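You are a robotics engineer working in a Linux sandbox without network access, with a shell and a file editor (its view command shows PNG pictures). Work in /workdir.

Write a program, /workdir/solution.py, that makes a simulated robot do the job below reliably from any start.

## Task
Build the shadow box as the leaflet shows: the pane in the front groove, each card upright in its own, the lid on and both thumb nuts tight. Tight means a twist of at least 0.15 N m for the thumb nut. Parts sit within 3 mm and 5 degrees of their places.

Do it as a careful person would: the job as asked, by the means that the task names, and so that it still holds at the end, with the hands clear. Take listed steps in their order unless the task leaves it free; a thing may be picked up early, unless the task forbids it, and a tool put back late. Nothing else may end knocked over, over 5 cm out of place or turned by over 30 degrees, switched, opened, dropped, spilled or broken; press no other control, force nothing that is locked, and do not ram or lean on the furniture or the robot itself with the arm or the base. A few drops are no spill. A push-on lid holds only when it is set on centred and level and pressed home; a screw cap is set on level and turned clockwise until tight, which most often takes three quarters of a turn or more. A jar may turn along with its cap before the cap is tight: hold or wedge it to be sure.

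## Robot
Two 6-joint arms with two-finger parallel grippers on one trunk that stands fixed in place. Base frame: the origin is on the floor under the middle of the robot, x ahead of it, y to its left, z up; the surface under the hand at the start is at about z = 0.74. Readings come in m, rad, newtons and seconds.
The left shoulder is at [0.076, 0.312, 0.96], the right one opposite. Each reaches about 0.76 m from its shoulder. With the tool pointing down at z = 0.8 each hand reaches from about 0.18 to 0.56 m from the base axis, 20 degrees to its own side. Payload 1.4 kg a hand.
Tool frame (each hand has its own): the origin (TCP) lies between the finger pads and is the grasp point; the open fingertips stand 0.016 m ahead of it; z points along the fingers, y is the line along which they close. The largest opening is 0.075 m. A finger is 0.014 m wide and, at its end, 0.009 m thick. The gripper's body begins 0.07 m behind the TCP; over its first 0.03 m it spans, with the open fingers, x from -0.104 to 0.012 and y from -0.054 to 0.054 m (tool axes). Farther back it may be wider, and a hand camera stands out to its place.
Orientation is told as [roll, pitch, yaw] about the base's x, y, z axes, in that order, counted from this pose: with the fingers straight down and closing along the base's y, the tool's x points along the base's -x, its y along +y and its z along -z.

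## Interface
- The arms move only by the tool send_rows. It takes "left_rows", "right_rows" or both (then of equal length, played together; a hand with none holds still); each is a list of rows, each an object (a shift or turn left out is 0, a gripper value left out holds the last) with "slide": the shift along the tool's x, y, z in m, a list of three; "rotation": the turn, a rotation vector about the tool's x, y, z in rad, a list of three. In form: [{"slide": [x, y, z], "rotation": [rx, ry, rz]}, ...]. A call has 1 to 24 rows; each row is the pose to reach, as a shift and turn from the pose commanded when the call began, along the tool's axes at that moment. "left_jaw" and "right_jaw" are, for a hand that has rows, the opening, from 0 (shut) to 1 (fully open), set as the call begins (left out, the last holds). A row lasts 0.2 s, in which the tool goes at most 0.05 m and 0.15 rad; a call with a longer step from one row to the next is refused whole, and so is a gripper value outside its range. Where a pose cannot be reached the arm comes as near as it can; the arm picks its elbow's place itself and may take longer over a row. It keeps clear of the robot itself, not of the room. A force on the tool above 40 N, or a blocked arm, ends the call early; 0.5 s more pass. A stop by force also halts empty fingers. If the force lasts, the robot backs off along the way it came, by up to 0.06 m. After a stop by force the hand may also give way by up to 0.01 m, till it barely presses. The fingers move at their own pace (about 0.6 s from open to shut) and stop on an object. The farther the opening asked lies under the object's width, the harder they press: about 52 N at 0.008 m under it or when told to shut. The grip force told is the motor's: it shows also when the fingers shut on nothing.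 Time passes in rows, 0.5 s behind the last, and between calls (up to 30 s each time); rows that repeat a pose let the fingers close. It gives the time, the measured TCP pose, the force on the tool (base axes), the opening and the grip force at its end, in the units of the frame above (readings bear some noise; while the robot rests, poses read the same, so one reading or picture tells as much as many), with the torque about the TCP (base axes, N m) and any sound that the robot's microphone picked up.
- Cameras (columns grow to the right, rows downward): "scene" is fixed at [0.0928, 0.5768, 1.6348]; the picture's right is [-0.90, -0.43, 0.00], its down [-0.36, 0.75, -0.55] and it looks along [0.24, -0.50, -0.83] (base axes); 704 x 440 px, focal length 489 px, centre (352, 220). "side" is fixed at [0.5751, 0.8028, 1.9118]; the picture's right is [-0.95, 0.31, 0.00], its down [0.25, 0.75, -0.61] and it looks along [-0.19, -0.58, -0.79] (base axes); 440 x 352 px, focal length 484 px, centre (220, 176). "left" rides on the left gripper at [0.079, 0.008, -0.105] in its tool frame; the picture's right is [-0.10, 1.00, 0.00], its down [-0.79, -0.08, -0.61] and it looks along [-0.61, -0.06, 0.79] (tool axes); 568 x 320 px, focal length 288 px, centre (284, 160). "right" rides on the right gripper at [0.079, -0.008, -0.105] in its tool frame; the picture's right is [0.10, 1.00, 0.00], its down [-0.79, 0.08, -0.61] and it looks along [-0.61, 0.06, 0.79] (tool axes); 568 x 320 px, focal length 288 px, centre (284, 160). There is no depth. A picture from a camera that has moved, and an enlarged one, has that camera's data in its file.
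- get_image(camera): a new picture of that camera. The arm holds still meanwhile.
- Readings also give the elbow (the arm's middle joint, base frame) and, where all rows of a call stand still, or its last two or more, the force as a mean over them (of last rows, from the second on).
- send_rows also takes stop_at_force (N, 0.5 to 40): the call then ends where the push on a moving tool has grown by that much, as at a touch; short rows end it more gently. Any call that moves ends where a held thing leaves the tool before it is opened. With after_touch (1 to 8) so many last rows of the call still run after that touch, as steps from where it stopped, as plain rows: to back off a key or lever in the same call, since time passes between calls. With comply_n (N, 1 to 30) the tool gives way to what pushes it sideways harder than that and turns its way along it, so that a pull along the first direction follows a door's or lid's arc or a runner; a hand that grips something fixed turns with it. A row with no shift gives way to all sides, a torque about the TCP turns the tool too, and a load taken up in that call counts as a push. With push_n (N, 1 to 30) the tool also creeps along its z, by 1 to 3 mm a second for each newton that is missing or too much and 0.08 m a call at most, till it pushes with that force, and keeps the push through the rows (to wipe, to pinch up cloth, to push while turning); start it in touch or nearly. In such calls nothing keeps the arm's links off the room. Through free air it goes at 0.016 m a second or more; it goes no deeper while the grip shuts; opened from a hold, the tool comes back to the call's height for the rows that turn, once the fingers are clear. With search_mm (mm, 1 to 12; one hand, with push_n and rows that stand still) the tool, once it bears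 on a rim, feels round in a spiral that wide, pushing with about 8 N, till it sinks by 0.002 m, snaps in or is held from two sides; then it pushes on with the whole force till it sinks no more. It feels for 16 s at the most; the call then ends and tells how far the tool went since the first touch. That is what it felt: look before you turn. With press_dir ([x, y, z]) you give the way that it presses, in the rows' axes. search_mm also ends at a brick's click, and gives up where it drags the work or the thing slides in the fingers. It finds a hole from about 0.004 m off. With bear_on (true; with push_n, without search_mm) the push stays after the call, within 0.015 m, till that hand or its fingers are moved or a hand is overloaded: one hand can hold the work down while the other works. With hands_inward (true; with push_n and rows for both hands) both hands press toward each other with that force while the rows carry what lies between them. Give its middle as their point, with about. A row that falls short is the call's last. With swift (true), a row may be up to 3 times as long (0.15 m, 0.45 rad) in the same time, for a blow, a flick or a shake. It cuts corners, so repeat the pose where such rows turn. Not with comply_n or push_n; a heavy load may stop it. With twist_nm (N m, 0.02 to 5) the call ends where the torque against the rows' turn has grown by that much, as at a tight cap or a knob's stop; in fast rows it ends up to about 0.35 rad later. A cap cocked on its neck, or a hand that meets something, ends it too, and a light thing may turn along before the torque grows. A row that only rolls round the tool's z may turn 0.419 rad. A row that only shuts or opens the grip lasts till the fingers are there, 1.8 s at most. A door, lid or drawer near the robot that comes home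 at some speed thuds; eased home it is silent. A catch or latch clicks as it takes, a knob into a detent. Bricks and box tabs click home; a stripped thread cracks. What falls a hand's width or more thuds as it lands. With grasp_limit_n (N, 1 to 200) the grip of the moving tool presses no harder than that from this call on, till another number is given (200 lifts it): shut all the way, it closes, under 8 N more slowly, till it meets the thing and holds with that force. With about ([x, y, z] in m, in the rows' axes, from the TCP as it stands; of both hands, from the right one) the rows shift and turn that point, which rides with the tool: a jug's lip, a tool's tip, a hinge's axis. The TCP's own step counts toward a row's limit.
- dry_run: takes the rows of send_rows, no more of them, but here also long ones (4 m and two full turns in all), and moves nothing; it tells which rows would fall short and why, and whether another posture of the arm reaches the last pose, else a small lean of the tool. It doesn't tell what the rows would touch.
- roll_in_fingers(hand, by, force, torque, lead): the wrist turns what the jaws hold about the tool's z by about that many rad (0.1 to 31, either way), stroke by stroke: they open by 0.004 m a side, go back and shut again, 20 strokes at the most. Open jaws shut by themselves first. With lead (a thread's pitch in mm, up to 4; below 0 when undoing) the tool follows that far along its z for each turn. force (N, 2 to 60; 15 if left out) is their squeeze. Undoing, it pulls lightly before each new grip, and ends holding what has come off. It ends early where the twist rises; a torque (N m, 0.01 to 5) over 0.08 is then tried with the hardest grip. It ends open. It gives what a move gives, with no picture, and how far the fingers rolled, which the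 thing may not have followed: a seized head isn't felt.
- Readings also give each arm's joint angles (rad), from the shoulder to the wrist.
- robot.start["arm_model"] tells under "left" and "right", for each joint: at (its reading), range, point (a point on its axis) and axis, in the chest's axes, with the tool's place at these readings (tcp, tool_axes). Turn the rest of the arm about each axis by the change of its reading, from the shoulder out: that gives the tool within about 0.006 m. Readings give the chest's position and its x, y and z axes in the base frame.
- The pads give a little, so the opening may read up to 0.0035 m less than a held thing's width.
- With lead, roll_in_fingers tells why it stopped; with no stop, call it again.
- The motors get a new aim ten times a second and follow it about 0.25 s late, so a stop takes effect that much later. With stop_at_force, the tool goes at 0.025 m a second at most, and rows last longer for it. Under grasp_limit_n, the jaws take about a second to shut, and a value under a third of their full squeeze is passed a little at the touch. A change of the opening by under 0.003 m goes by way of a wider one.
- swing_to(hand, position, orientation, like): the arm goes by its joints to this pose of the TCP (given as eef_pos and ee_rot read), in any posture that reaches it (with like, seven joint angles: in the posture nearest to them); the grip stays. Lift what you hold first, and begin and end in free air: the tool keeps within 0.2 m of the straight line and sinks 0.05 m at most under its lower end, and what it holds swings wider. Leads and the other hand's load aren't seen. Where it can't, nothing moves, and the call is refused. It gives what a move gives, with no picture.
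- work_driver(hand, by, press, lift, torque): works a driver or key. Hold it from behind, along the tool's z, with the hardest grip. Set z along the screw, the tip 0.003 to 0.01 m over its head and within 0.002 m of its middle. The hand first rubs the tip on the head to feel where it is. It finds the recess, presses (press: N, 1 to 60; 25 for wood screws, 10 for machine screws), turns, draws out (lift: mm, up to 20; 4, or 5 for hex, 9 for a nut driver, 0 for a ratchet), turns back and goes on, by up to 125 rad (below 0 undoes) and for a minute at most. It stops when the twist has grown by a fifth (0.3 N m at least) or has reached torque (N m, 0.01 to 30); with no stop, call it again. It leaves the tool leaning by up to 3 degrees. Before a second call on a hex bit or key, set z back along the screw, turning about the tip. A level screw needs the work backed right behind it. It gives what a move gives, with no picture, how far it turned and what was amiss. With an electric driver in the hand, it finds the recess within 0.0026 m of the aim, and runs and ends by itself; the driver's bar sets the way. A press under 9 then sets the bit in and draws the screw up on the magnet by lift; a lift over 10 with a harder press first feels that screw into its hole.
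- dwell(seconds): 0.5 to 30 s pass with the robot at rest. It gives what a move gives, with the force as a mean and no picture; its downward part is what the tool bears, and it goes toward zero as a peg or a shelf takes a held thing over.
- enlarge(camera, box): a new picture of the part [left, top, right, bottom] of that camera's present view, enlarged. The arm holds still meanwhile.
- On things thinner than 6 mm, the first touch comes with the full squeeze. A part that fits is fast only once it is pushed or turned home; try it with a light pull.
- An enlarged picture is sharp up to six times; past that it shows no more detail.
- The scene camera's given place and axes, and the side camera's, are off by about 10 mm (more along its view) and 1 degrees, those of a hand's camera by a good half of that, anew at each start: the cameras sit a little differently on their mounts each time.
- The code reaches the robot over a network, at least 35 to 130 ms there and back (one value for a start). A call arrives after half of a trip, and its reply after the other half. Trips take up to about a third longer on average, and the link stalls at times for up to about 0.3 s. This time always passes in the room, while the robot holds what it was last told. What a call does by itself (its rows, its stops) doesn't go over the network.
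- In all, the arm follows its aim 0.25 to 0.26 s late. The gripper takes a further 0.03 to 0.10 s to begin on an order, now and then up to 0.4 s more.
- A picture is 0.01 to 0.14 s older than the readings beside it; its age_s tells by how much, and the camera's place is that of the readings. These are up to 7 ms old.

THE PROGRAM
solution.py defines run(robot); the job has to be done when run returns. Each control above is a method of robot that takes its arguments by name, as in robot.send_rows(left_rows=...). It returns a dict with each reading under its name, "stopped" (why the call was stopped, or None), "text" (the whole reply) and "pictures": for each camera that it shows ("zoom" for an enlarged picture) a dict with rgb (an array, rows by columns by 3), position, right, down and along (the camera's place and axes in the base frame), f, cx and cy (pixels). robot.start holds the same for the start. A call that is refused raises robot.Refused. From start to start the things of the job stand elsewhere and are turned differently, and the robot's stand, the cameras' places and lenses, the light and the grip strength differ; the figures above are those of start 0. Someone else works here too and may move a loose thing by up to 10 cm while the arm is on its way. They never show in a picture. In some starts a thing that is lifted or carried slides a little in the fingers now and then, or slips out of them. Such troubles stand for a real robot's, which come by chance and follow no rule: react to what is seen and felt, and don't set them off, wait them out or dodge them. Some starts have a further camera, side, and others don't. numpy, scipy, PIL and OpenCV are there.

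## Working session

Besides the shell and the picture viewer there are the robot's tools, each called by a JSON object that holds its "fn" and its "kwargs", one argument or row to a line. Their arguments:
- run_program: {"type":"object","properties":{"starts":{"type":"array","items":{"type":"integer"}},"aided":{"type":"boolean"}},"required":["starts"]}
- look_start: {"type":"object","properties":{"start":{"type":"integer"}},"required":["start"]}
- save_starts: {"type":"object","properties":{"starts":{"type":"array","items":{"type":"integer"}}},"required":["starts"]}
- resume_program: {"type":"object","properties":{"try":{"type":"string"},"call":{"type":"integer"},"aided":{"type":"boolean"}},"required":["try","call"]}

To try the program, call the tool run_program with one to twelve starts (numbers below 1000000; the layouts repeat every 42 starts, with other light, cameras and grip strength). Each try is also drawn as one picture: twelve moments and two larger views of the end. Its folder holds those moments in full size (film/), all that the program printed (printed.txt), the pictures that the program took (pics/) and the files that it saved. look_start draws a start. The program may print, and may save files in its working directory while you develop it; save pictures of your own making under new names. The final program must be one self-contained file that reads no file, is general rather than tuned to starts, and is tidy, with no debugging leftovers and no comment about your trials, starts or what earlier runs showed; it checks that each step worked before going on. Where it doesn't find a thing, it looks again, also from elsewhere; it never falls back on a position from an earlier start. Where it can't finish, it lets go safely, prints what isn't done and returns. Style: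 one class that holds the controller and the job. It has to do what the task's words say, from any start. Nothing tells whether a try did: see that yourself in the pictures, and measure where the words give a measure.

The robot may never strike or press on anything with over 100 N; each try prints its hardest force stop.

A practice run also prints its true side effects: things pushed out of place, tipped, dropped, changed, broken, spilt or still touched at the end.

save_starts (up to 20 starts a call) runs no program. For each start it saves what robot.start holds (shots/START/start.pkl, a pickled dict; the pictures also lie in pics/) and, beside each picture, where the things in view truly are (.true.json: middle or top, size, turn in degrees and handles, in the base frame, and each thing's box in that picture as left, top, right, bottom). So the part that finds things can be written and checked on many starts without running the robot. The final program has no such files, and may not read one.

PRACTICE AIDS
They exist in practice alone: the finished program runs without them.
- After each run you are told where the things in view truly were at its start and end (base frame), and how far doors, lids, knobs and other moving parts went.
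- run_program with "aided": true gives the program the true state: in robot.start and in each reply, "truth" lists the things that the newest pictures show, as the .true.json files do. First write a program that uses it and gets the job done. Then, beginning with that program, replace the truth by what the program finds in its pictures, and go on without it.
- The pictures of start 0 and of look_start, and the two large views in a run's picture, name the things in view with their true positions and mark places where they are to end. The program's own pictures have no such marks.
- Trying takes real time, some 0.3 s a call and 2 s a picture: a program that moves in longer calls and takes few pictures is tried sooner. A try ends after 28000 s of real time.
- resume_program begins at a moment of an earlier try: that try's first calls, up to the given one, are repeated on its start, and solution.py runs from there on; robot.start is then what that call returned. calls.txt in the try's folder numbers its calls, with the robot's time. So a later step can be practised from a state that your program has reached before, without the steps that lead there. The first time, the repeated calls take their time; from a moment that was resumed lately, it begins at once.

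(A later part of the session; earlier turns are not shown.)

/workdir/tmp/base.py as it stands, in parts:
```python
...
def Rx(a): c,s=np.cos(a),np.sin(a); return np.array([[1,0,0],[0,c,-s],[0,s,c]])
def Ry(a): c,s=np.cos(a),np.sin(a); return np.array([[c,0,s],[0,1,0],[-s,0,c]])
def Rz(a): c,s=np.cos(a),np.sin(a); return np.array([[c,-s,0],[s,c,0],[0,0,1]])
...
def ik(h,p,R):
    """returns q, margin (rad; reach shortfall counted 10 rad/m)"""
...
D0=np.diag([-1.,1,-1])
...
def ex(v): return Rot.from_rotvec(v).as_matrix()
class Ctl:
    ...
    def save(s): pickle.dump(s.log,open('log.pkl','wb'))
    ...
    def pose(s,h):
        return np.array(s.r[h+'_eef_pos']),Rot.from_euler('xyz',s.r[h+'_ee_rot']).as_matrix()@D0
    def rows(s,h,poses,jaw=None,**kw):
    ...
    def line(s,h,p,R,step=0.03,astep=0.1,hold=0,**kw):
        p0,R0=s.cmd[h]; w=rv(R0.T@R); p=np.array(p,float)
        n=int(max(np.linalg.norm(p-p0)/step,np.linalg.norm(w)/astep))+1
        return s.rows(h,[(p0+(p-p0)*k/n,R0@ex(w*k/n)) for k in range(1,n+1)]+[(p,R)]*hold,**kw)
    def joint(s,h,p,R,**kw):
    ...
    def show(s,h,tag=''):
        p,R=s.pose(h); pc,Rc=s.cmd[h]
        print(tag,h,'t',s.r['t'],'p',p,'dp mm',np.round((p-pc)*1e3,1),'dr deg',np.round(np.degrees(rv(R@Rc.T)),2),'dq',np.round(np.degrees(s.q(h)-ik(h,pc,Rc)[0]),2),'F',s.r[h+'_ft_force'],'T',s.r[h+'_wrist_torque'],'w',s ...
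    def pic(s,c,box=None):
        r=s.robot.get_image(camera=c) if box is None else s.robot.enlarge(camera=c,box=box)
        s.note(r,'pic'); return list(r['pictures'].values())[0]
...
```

View /workdir/tmp/a.png

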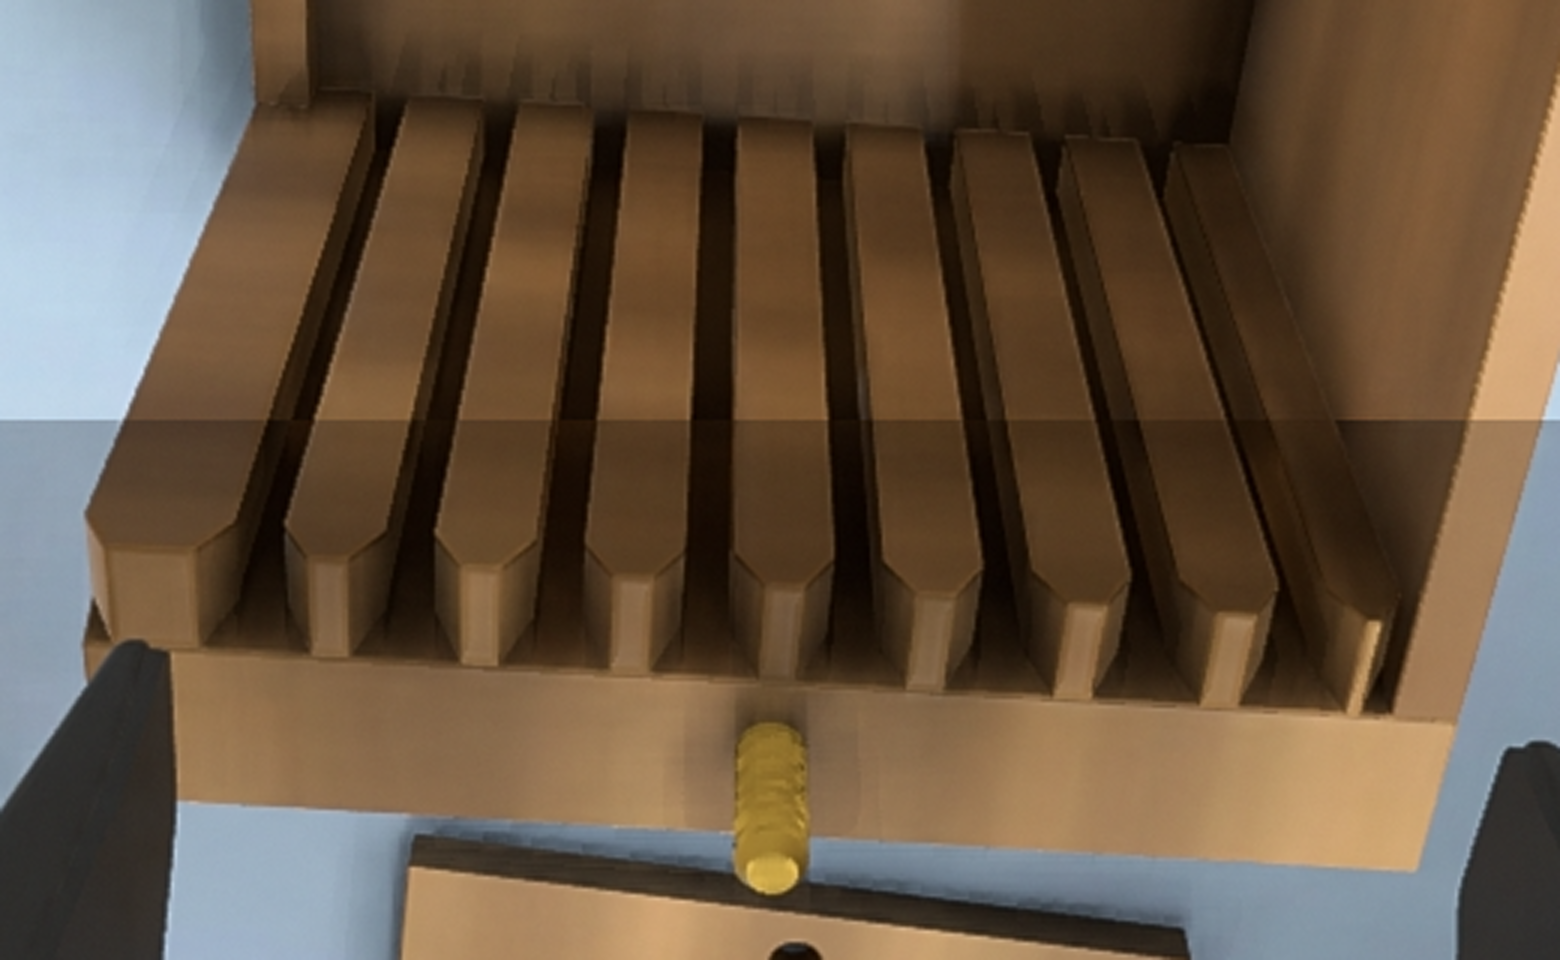

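View /workdir/tmp/b.png

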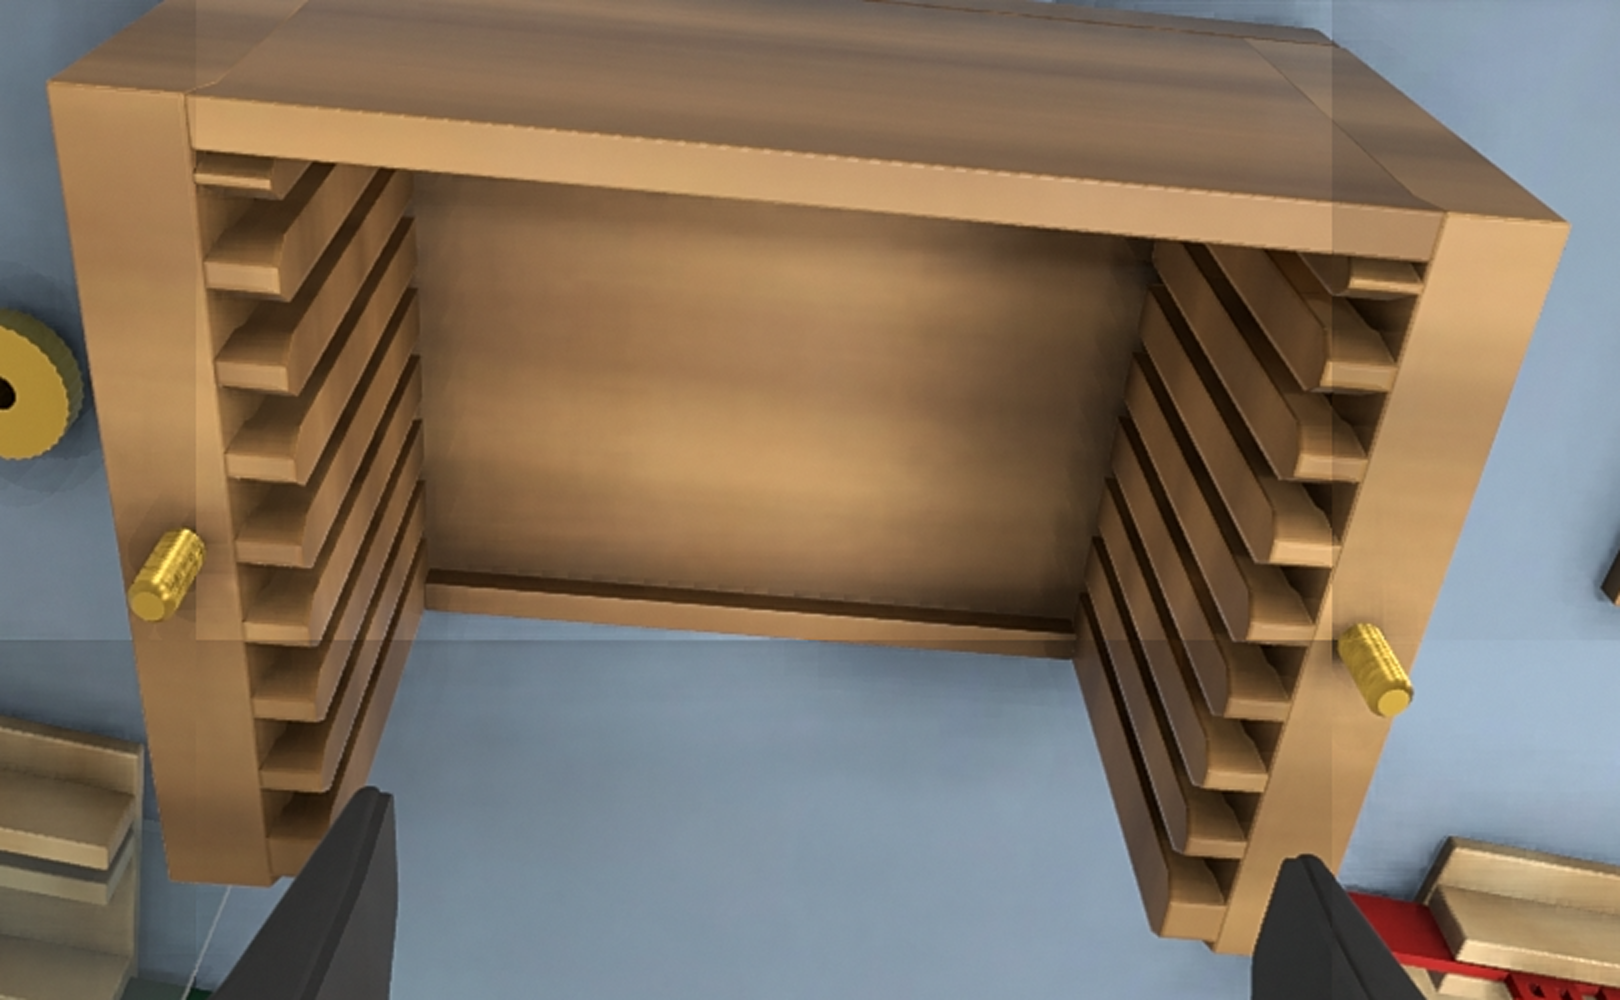

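```bash
cd /workdir; cat > tmp/ba.py <<'E'
import sys;sys.path.insert(0,'tmp')
from base import *
from scipy.optimize import least_squares
P0=dict(H=0.118,xi=0.073,xr=0.064,yb=0.05,zf=0.012,y0=0.042,pt=0.012,w=0.004,c=0.006,wt=0.009,Hr=0.118,ys=-0.05,zs=0.02,xs=0.081,ysd=0,S=0.136)
xo,yo=0.089,0.056
o0=[('-xo,yo,H',50,82),('xo,yo,H',1568,224),('-xo,-yo,H',169,880),('-xi,yo,H',186,94),('xi,yo,H',1446,213),('-xi,yb,H',192,149),('xi,yb,H',1431,262),('-xi,-yo,H',272,886),('xi,-yo,H',1214,951),('-xs,ysd,S',149,604),('xs,ysd,S',1393,701),('xo,yo,0',1319,29),('xo,yo,zf',1337,46),('-xr,ys,zf',427,570),('-xr,ys,zs',427,584),('-xr,-yo,zs',425,610),('xr,-yo,zs',1072,659),('xr,ys,zs',1075,634),('xr,ys,zf',1077,620),
('-xr,y0-wt/2,Hr',277,266),('-xr,y0-pt+wt/2,Hr',277,290),('-xr,y0-pt-wt/2,Hr',286,368),('-xr,y0-6*pt-wt/2,Hr',324,771),('xr,y0-wt/2,Hr',1323,360),('xr,y0-6*pt-wt/2,Hr',1190,828)]
o0=[(e,470+u/2,v/2) for e,u,v in o0]
o1=[('xo,yo,H',1418,871),('xi,yo,H',1453,724),('xi,yb,H',1393,716),('xs,ysd,S',771,875),('xr,yb,zf',1229,145),('xi,y0-6*pt-wt/2,Hr',348,656),('xi,y0-wt/2,Hr',1237,707),('xr,-yo,Hr-c',86,511)]
A=[(236,523),(286,521),(388,531),(436,532),(539,539),(585,542),(686,549),(733,552),(834,558),(883,562),(982,570),(1030,573),(1131,580),(1179,580),(1278,590),(1327,590)]
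B=[(374,92),(408,98),(482,100),(520,102),(592,107),(628,111),(701,114),(739,118),(810,121),(847,124),(920,127),(956,129),(1028,133),(1065,137),(1137,140),(1174,143)]
C=[(197,549),(316,557),(350,558),(469,567),(503,568),(619,576),(653,577),(770,585),(804,586),(921,594),(955,595),(1072,603),(1106,604),(1222,611),(1256,613),(1368,620)]
for i in range(16):
    g=7-i//2; s='-' if i%2==0 else '+'
    o1+=[(f'xr,y0-{g}*pt{s}w/2,Hr-c',*A[i]),(f'xr,y0-{g}*pt{s}w/2,zf',*B[i]),(f'xr,y0-{g}*pt{s}wt/2,Hr',*C[i])]
o1=[(e,610+u/3,180+v/3) for e,u,v in o1]
cams=[pickle.load(open(f'runs/005_start19/v{i}.pkl','rb')) for i in (0,1)]
Rb=Rz(np.pi/2);pb=np.array([0.326,-0.064,0.74])
def res(x):
    d=dict(zip(P0,x[12:]));d.update(xo=xo,yo=yo);r=[]
    for i,(o,c) in enumerate(zip((o0,o1),cams)):
        Rc=ex(x[6*i:6*i+3])@np.c_[c['right'],c['down'],c['along']];pc=c['position']+x[6*i+3:6*i+6]
        for e,u,v in o:
            X=Rc.T@(Rb@np.array(eval(e,d))+pb-pc); r+=[c['f']*X[0]/X[2]+c['cx']-u,c['f']*X[1]/X[2]+c['cy']-v]
    return np.array(r)
s=least_squares(res,np.r_[np.zeros(12),list(P0.values())],x_scale=1e-3)
print({k:round(v*1e3,2) for k,v in zip(P0,s.x[12:])}); print(np.degrees(s.x[:3]),s.x[3:6]*1e3,np.degrees(s.x[6:9]),s.x[9:12]*1e3); print(np.round(s.fun,1))
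E
python3 tmp/ba.py
```

```text
{'H': np.float64(117.03), 'xi': np.float64(73.92), 'xr': np.float64(65.02), 'yb': np.float64(50.39), 'zf': np.float64(15.69), 'y0': np.float64(42.17), 'pt': np.float64(12.01), 'w': np.float64(3.94), 'c': np.float64(4.65), 'wt': np.float64(9.27), 'Hr': np.float64(116.46), 'ys': np.float64(-50.77), 'zs': np.float64(22.04), 'xs': np.float64(80.58), 'ysd': np.float64(-0.09), 'S': np.float64(134.06)}
[ 0.352  -0.7284 -1.139 ] [-7.4345 -4.6    -0.7771] [-0.3723 -0.4293 -1.2053] [ 4.0524 -4.1511 -0.9118]
[-0.1  0.5 -0.3 -0.4  2.   0.1 -0.8  0.7 -0.8 -0.6 -0.9 -0.4 -0.9 -0.7  0.1  0.4 -0.7 -0.3  0.2  0.5  0.3 -0.6 -0.3  0.4  2.8  1.2  0.4 -0.2 -2.1 -0.1 -0.6 -1.   0.2
 -0.6  1.2  0.3 -2.  -0.1  0.6  0.6  1.6  0.1  0.3 -1.3 -1.4 -0.1  1.3 -0.8 -0.5  2.4 -0.4  0.1  1.9 -0.1 -0.7  1.3 -0.1  0.  -0.6  1.1  0.8 -0.4 -1.  -0.1 -0.3  0.8
  0.6 -0.2  0.1 -0.1 -0.8  0.2  0.4  1.5  0.8 -1.3 -1.  -0.1  0.1  0.2  0.7 -0.4 -0.7  0.2  0.5  0.9 -0.  -0.2 -1.1 -0.4 -0.3  0.6  0.5 -0.3 -0.8 -0.   0.7  0.6  0.4
 -0.8 -0.3 -0.3  0.4  0.2  0.5 -0.2 -0.1  0.   1.1  0.2 -0.2 -0.7 -0.1 -0.3  0.6  0.2  0.5 -0.1  0.   0.1  0.5 -0.1  0.  -0.3 -0.2 -0.3  0.6 -0.8 -0.1  0.3 -0.1  0.1
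  0.8 -0.8 -0.2  0.4 -0.4 -0.3  0.1 -1.1 -0.   0.7 -0.3  0.1  0.2 -0.1 -0.5  0.2 -0.5  0.1  0.  -1.5 -0.4  0.8 -0.5  0.1 -0.3 -0.5 -1.   0.6  0.5  0.1]
```

```bash
cd /workdir; cat >> tmp/base.py <<'E'
def T(c,n):
    t=c.truth[n]; return n,t['centre'],t['yaw'],t.get('tilt')
def settle(c,h,p,R,n=3):
    for i in range(n):
        pm,Rm=c.pose(h); pc,Rc=c.cmd[h]
        c.line(h,pc+np.array(p)-pm,R@Rm.T@Rc)
E
cat tmp/base.py > solution.py; cat >> solution.py <<'E'
def run(robot):
    c=Ctl(robot)
    h='right'; R=Rz(np.pi/2)@D0
    c.joint(h,[0.273,-0.064,0.92],R,jaw=0.4); c.show(h)
    c.line(h,[0.273,-0.064,0.848],R); c.show(h)
    c.line(h,*c.cmd[h],jaw=0,hold=3); c.show(h,'grip')
    c.line(h,[0.273,-0.064,0.888],R,step=0.01,hold=3); c.show(h,'lift'); c.pic('scene'); print(T(c,'box frame'))
    R=Rz(np.pi/2-0.9)@D0
    c.line(h,[0.40,-0.02,0.888],R,step=0.01,astep=0.05,hold=3); c.show(h,'turn'); c.pic('scene'); print(T(c,'box frame'))
    c.line(h,[0.40,-0.02,0.848],R,step=0.01,hold=3); c.show(h,'down')
    c.line(h,*c.cmd[h],jaw=0.4,hold=3)
    c.line(h,[0.40,-0.02,0.92],R); c.joint(h,[0.25,-0.33,0.98],D0)
    h='left'
    t=c.truth['backing card']; y=np.radians(t['yaw']); ce=np.array(t['centre'])
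    for al in np.radians([10,15,20,25,-10,-15,-20,-25]):
        R=Rz(y)@D0@Rx(al); print(al,R[:,2],[ik(h,ce+[0,0,z],R)[1] for z in (0.05,0.08,0.1)])
    R=Rz(y)@D0@Rx(np.radians(-25))
    if R[0,2]<0: R=Rz(y)@D0@Rx(np.radians(25))
    p=ce+[0,0,0.048]
    c.joint(h,p-0.06*R[:,2],R,jaw=0.4); settle(c,h,p-0.06*R[:,2],R); c.show(h); c.pic(h)
    c.line(h,p,R); settle(c,h,p,R);c.show(h); c.pic(h)
    p,R=c.cmd[h]
    for j in (0.2,0.12,0.06,0):
        c.line(h,p,R,jaw=j,hold=2); c.show(h,f'jaw {j}'); c.pic('scene'); print(T(c,'backing card'),T(c,'mountain card'),T(c,'card holder'))
    for k in range(1,4):
        c.line(h,p-R[:,2]*0.02*k,R,step=0.005); c.show(h,'lift'); c.pic('scene'); print(T(c,'backing card'),T(c,'mountain card'),T(c,'card holder'))
    c.pic(h)
    c.save()
E
```

```text
(no output)
```

{"fn": "run_program", "kwargs": {
  "starts": [19],
  "aided": true
}}

```text
start 19: the program ran to its end; ended at 39 s after 36 calls; force stops 0; side effects: sb glow is still touched; picture: runs/006_start19/film.png
truly, at the start (base frame, m): box frame middle [0.326, -0.064, 0.808], turned 90.0 degrees; front pane middle [0.443, -0.244, 0.796], turned -99.0 degrees; snow card middle [0.503, 0.139, 0.796], turned -97.0 degrees; fir card middle [0.491, -0.251, 0.796], turned -99.0 degrees; village card middle [0.455, 0.145, 0.796], turned -97.0 degrees; hill card middle [0.538, -0.259, 0.796], turned -99.0 degrees; mountain card middle [0.55, 0.133, 0.796], turned -97.0 degrees; sky card middle [0.585, -0.267, 0.796], turned -99.0 degrees; backing card middle [0.598, 0.128, 0.796], turned -97.0 degrees; frame lid middle [0.32, 0.207, 0.753], turned -95.0 degrees; thumb nut middle [0.349, -0.209, 0.747], turned 47.0 degrees; thumb nut middle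 [0.329, -0.299, 0.747], turned 85.0 degrees; ribbon reel middle [0.335, 0.505, 0.749], turned -80.0 degrees; card holder middle [0.514, -0.255, 0.754], turned -99.0 degrees; red mailer right inner wall middle [0.343, 0.635, 0.741], turned to -0.0 degrees (shut 90.0, open 0.0); red mailer right wall top middle [0.343, 0.665, 0.741], turned to -0.0 degrees (shut 90.0, open 0.0)
truly, at the end (base frame, m): box frame middle [0.35, -0.051, 0.808], turned 72.0 degrees; front pane middle [0.443, -0.244, 0.796], turned -99.0 degrees; snow card middle [0.51, 0.141, 0.796], turned -99.0 degrees; fir card middle [0.491, -0.251, 0.796], turned -99.0 degrees; village card middle [0.464, 0.149, 0.796], turned -99.0 degrees; hill card middle [0.538, -0.259, 0.796], turned -99.0 degrees; mountain card middle [0.559, 0.133, 0.796], turned -99.0 degrees; sky card middle [0.585, -0.267, 0.796], turned -99.0 degrees; backing card middle [0.584, 0.13, 0.851], turned -99.0 degrees; frame lid middle [0.32, 0.207, 0.753], turned -95.0 degrees; thumb nut middle [0.349, -0.209, 0.747], turned 47.0 degrees; thumb nut middle [0.329, -0.299, 0.747], turned 85.0 degrees; card holder middle [0.536, 0.137, 0.754], turned -99.0 degrees; shadow box leaflet middle [0.747, -0.004, 0.873], turned -86.0 degrees; card holder middle [0.514, -0.255, 0.754], turned -99.0 degrees
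truly, parts that move: red mailer right inner wall turns from 90 (shut) to 0 (open) degrees: -0 at the start, -0 to -0 on the way, -0 at the end; red mailer right wall top turns from 90 (shut) to 0 (open) degrees: -0 at the start, -0 to -0 on the way, -0 at the end
1 -0.  -1.6] dr deg [0.04 0.36 0.39] dq [-0.08  0.56 -0.6   0.5   0.01  0.33] F [3.0, -1.8, -0.1] T [0.03, 0.02, 0.01] w 0.0298 0.0
jaw 0.2 left t 30.5 p [0.5973 0.1291 0.8408] dp mm [-0.6  0.3 -2.4] dr deg [-0.03  0.25  0.05] dq [ 0.04  0.22  0.09 -0.13  0.01  0.16] F [4.3, -1.3, 0.3] T [0.01, 0.06, -0.04] w 0.0149 0.1
('backing card', [0.598, 0.128, 0.796], -97.0, 0) ('mountain card', [0.55, 0.133, 0.796], -97.0, 0) ('card holder', [0.514, -0.255, 0.754], -99.0, 0)
jaw 0.12 left t 32.0 p [0.5953 0.1297 0.8423] dp mm [-2.6  0.9 -0.9] dr deg [0.19 1.04 0.16] dq [ 0.04  0.33 -0.77  1.42 -0.11  0.28] F [-4.0, 0.6, -0.2] T [0.04, 0.24, 0.09] w 0.0104 11.3
('backing card', [0.599, 0.128, 0.798], -98.0, 4) ('mountain card', [0.553, 0.134, 0.798], -98.0, 1) ('card holder', [0.514, -0.255, 0.754], -99.0, 0)
jaw 0.06 left t 33.2 p [0.5945 0.1294 0.8416] dp mm [-3.4  0.6 -1.6] dr deg [0.19 1.04 0.16] dq [ 0.04  0.22 -0.49  1.31 -0.17  0.33] F [-0.4, -1.0, 4.0] T [0.07, 0.85, 0.14] w 0.0089 29.4
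('backing card', [0.599, 0.128, 0.798], -98.0, 5) ('mountain card', [0.554, 0.134, 0.798], -98.0, 1) ('card holder', [0.514, -0.255, 0.754], -99.0, 0)
jaw 0 left t 34.4 p [0.594  0.1298 0.8423] dp mm [-3.9  1.  -0.9] dr deg [0.21 1.21 0.16] dq [ 0.04  0.16 -0.49  1.59 -0.17  0.33] F [1.9, -2.1, 6.0] T [0.09, 1.19, 0.17] w 0.0083 51.3
('backing card', [0.598, 0.128, 0.798], -99.0, 6) ('mountain card', [0.554, 0.134, 0.798], -98.0, 1) ('card holder', [0.514, -0.255, 0.754], -99.0, 0)
lift left t 36.1 p [0.5817 0.1313 0.86  ] dp mm [-7.8  1.4 -1.3] dr deg [0.35 2.29 0.16] dq [ 0.05  0.25 -1.06  3.02 -0.39  0.48] F [2.4, -2.1, 7.0] T [0.04, 1.18, 0.18] w 0.0048 51.4
('backing card', [0.59, 0.129, 0.817], -99.0, 13) ('mountain card', [0.546, 0.135, 0.811], -99.0, 8) ('card holder', [0.514, -0.255, 0.754], -99.0, 0)
lift left t 37.5 p [0.5708 0.1335 0.8743] dp mm [-10.2   2.4  -5.1] dr deg [0.29 2.81 0.38] dq [-0.01  0.26 -0.31  2.91 -0.74  0.62] F [2.3, -2.9, 3.1] T [0.07, 0.84, 0.17] w 0.002 50.8
('backing card', [0.582, 0.13, 0.832], -99.0, 18) ('mountain card', [0.538, 0.136, 0.821], -99.0, 14) ('card holder', [0.514, -0.255, 0.754], -99.0, 0)
lift left t 39.2 p [0.5697 0.1321 0.894 ] dp mm [-2.9 -0.1 -3.5] dr deg [-0.25  0.74  0.28] dq [-0.01  0.14  0.26  0.31 -0.46  0.58] F [4.3, -2.1, -0.3] T [0.02, 0.01, 0.01] w 0.0019 51.2
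('backing card', [0.584, 0.13, 0.851], -99.0, 21) ('mountain card', [0.559, 0.133, 0.796], -99.0, 0) ('card holder', [0.514, -0.255, 0.754], -99.0, 0)
```

```bash
cd /workdir; head -22 runs/006_start19/printed.txt; ls runs/006_start19/pics/*.png
```

```text
 right t 3.2 p [ 0.2712 -0.0652  0.9215] dp mm [-1.8 -1.2  1.5] dr deg [ 0.11 -0.   -0.39] dq [ 0.09 -0.46  0.3   0.06  0.01  0.36] F [-0.5, 0.4, 0.8] T [-0.01, 0.03, -0.02] w 0.0306 0.1
 right t 4.4 p [ 0.2704 -0.064   0.8494] dp mm [-2.6  0.   1.4] dr deg [ 0.23 -0.12 -0.39] dq [ 0.26 -0.57  0.53 -0.16 -0.1   0.65] F [0.3, 0.2, 0.3] T [-0.04, 0.01, -0.03] w 0.0306 0.1
grip right t 6.1 p [ 0.2715 -0.0644  0.8491] dp mm [-1.5 -0.4  1.1] dr deg [ 0.17 -0.11  0.58] dq [ 0.14 -0.57  0.53 -0.16 -0.1  -0.44] F [1.2, 0.7, 3.2] T [-0.06, 0.34, 0.14] w 0.0058 51.1
lift right t 8.3 p [ 0.2666 -0.0617  0.8805] dp mm [-6.4  2.3 -7.5] dr deg [0.8  2.18 0.31] dq [ 0.09  0.63  0.82 -0.79 -2.22 -0.33] F [-0.7, 0.1, -11.3] T [-0.02, 0.49, 0.01] w 0.0058 50.9
('box frame', [0.317, -0.061, 0.836], 90.0, 2)
STOP stopped in row 13 (right hand): the held thing left the tool; the commanded pose is now the measured one
turn right t 11.4 p [ 0.347  -0.0368  0.8869] dp mm [0. 0. 0.] dr deg [0. 0. 0.] dq [ 0.06 -0.04  0.02 -0.03  0.08  0.  ] F [2.5, 1.1, 0.3] T [-0.04, 0.02, -0.02] w 0.0001 35.8
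('box frame', [0.35, -0.051, 0.808], 72.0, 0)
down right t 14.1 p [ 0.3808 -0.0231  0.8633] dp mm [-19.2  -3.1  15.3] dr deg [-0.02  4.12  1.08] dq [ 0.33 -1.54 -0.03  4.75 -2.62 -0.83] F [-6.3, -0.8, 17.6] T [0.43, -0.34, 0.18] w 0.0001 35.6
0.17453292519943295 [-0.1724  0.0212 -0.9848] [np.float64(-0.9132402902213987), np.float64(-0.9808650327887636), np.float64(-1.0336126011047364)]
0.2617993877991494 [-0.2569  0.0315 -0.9659] [np.float64(-1.099599595221059), np.float64(-1.1631161532381906), np.float64(-1.2129560731663969)]
0.3490658503988659 [-0.3395  0.0417 -0.9397] [np.float64(-1.2799453258053706), np.float64(-1.3388335617769265), np.float64(-1.385438384927703)]
0.4363323129985824 [-0.4195  0.0515 -0.9063] [np.float64(-1.453476489936163), np.float64(-1.5072690568390723), np.float64(-1.5503436813298455)]
-0.17453292519943295 [ 0.1724 -0.0212 -0.9848] [np.float64(-0.1263003364589299), np.float64(-0.2038592596495048), np.float64(-0.2641701177680933)]
-0.2617993877991494 [ 0.2569 -0.0315 -0.9659] [np.float64(0.07533775702248002), np.float64(-0.0026752787695394353), np.float64(-0.06361214017007621)]
-0.3490658503988659 [ 0.3395 -0.0417 -0.9397] [np.float64(0.2763285738444504), np.float64(0.19887648101234223), np.float64(0.1379451150003419)]
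-0.4363323129985824 [ 0.4195 -0.0515 -0.9063] [np.float64(0.4750929056929021), np.float64(0.3993434460657769), np.float64(0.3391285269735589)]
 left t 25.6 p [0.5729 0.1307 0.8977] dp mm [ 1.2  1.  -2.1] dr deg [ 0.29  0.04 -0.18] dq [-0.12  0.34  0.01 -0.3   0.03 -0.46] F [-1.6, 1.0, -0.6] T [-0.01, 0.0, -0.01] w 0.0298 0.0
 left t 29.1 p [0.5978 0.1288 0.8416] dp mm [-0.1 -0.  -1.6] dr deg [0.04 0.36 0.39] dq [-0.08  0.56 -0.6   0.5   0.01  0.33] F [3.0, -1.8, -0.1] T [0.03, 0.02, 0.01] w 0.0298 0.0
jaw 0.2 left t 30.5 p [0.5973 0.1291 0.8408] dp mm [-0.6  0.3 -2.4] dr deg [-0.03  0.25  0.05] dq [ 0.04  0.22  0.09 -0.13  0.01  0.16] F [4.3, -1.3, 0.3] T [0.01, 0.06, -0.04] w 0.0149 0.1
('backing card', [0.598, 0.128, 0.796], -97.0, 0) ('mountain card', [0.55, 0.133, 0.796], -97.0, 0) ('card holder', [0.514, -0.255, 0.754], -99.0, 0)
jaw 0.12 left t 32.0 p [0.5953 0.1297 0.8423] dp mm [-2.6  0.9 -0.9] dr deg [0.19 1.04 0.16] dq [ 0.04  0.33 -0.77  1.42 -0.11  0.28] F [-4.0, 0.6, -0.2] T [0.04, 0.24, 0.09] w 0.0104 11.3
runs/006_start19/pics/000_left.png
runs/006_start19/pics/000_right.png
runs/006_start19/pics/000_scene.png
runs/006_start19/pics/000_side.png
runs/006_start19/pics/006_scene.png
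runs/006_start19/pics/008_scene.png
runs/006_start19/pics/019_left.png
runs/006_start19/pics/025_left.png
runs/006_start19/pics/027_scene.png
runs/006_start19/pics/029_scene.png
runs/006_start19/pics/031_scene.png
runs/006_start19/pics/033_scene.png
runs/006_start19/pics/035_scene.png
runs/006_start19/pics/037_scene.png
runs/006_start19/pics/039_scene.png
runs/006_start19/pics/040_left.png
```

View /workdir/runs/006_start19/film.png

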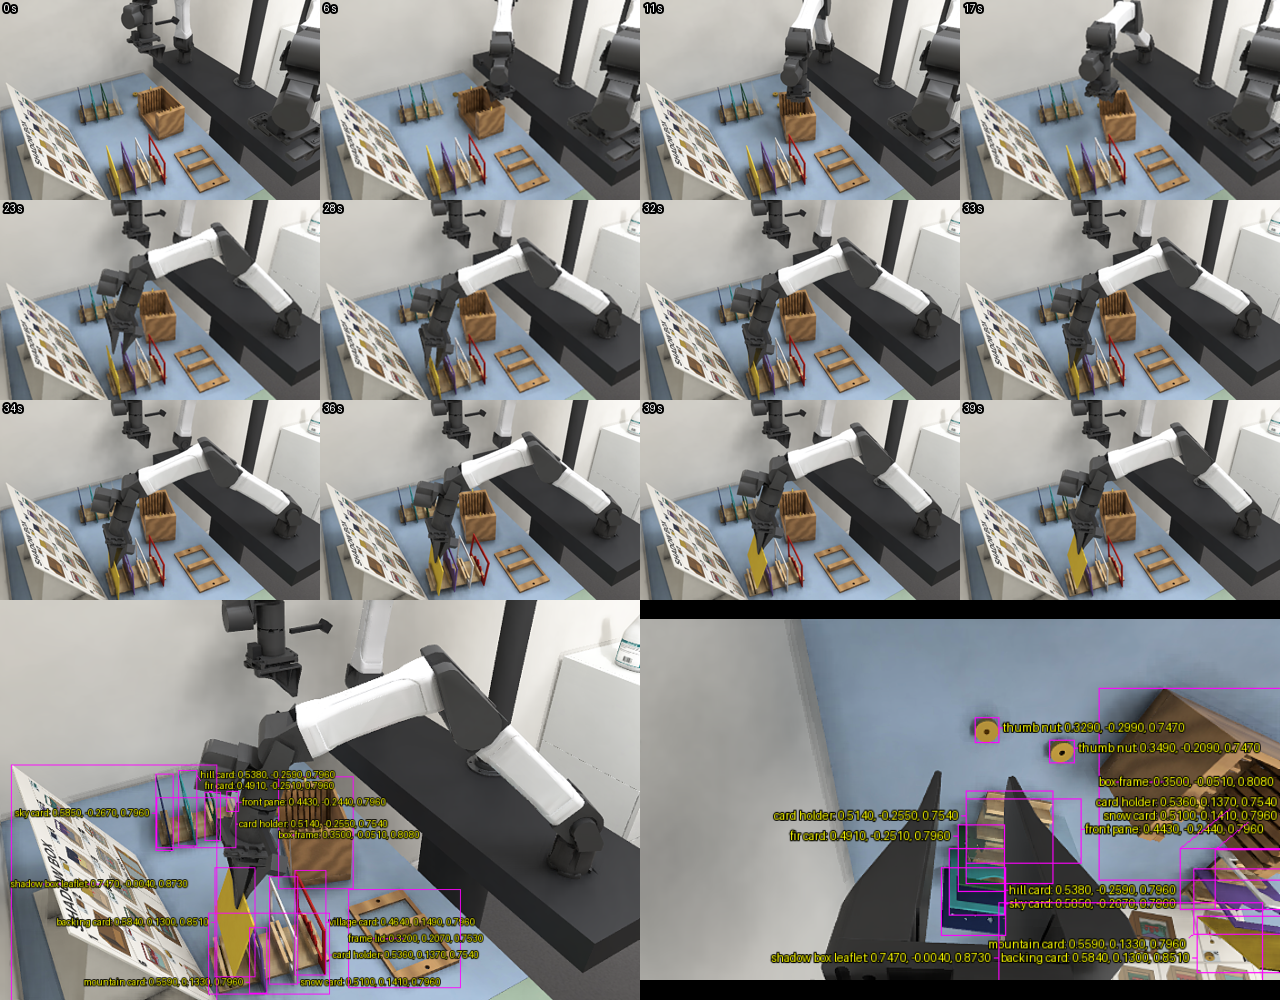

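```bash
cd /workdir; python3 - <<'E'
import pickle
L=pickle.load(open('runs/006_start19/log.pkl','rb'))
for e in L[5:9]: print(e['text'][:200].replace('\n','; '), [k for k in e if not k.startswith(('left_','right_'))], e.get('sound'))
print(L[7]['text'])
E
cat tmp/base.py > solution.py; cat >> solution.py <<'E'
import time
def run(robot):
    t0=time.time()
    c=Ctl(robot); c.pic('scene')
    t=c.truth['box frame']; y0=np.radians(t['yaw']); c0=np.array(t['centre'][:2])
    c1=c0+[-0.06,0]; y1=y0+np.clip(np.round(y0/np.pi)*np.pi-y0,-0.7,0.7)
    def g(u,s,phi,f,z):
        y=y0+(y1-y0)*u; p=Rz(y)@[s,0.053,0]+np.r_[c0+(c1-c0)*u,z]
        return p,Rz(y+f)@D0@Ry(phi)
    best=max(((min(min(ik(h,*g(u,s,phi,f,z))[1] for u in (0,.5,1) for z in (0.85,0.9)),0.4)-abs(s)*3-abs(phi)*0.2,h,s,phi,f) for h in ('left','right') for s in (-0.03,0,0.03) for phi in (-.4,-.2,0,.2,.4) for f in (0,np.pi)))
    print(best); _,h,s,phi,f=best
    o='left' if h=='right' else 'right'
    c.joint(o,[0.25,0.4 if o=='left' else -0.4,1.0],D0)
    c.joint(h,*g(0,s,phi,f,0.91),jaw=0.5); settle(c,h,*g(0,s,phi,f,0.91),n=1); c.show(h)
    c.line(h,*g(0,s,phi,f,0.848)); c.show(h)
    c.line(h,*c.cmd[h],jaw=0,hold=3); c.show(h,'grip')
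    c.line(h,*g(0,s,phi,f,0.862),step=0.005,hold=3); c.show(h,'lift'); c.pic('scene'); print(T(c,'box frame'))
    c.rows(h,[g(u,s,phi,f,0.862) for u in np.linspace(0,1,20)]); c.show(h,'turn'); c.pic('scene'); print(T(c,'box frame'),c1,np.degrees(y1))
    c.line(h,*g(1,s,phi,f,0.848),step=0.005); c.show(h,'down')
    c.line(h,*c.cmd[h],jaw=0.5,hold=3)
    c.line(h,*g(1,s,phi,f,0.92)); c.pic('scene'); print(T(c,'box frame'))
    print('real',time.time()-t0)
    c.save()
E
```

```text
taken ['stopped', 'text', 'taken', 'truth', 'tag', 'cmd', 'pics'] None
t: 11.4; left_eef_pos: [0.2628, 0.456, 1.0283]; left_ee_rot: [0.009, -0.002, 0.003]; left_ft_force: [0.4, 0.3, 0.4]; left_wrist_torque: [0.0, -0.03, 0.02]; left_grip_width: 0.0749; left_finger_force: 0.0; le ['stopped', 'text', 't', "right joints allow a turn about the tool's z of", 'chest position', 'chest axes', 'stopped in row 13 (right hand)', 'truth', 'tag', 'cmd', 'pics'] None
taken ['stopped', 'text', 'taken', 'truth', 'tag', 'cmd', 'pics'] None
t: 14.1; left_eef_pos: [0.2628, 0.456, 1.0283]; left_ee_rot: [0.009, -0.002, 0.003]; left_ft_force: [0.1, 0.5, 0.3]; left_mean force: [0.02, 0.22, -0.27]; left_wrist_torque: [0.01, 0.03, -0.01]; left_grip_w ['stopped', 'text', 't', "right joints allow a turn about the tool's z of", 'chest position', 'chest axes', 'truth', 'tag', 'cmd', 'pics'] None
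taken
```

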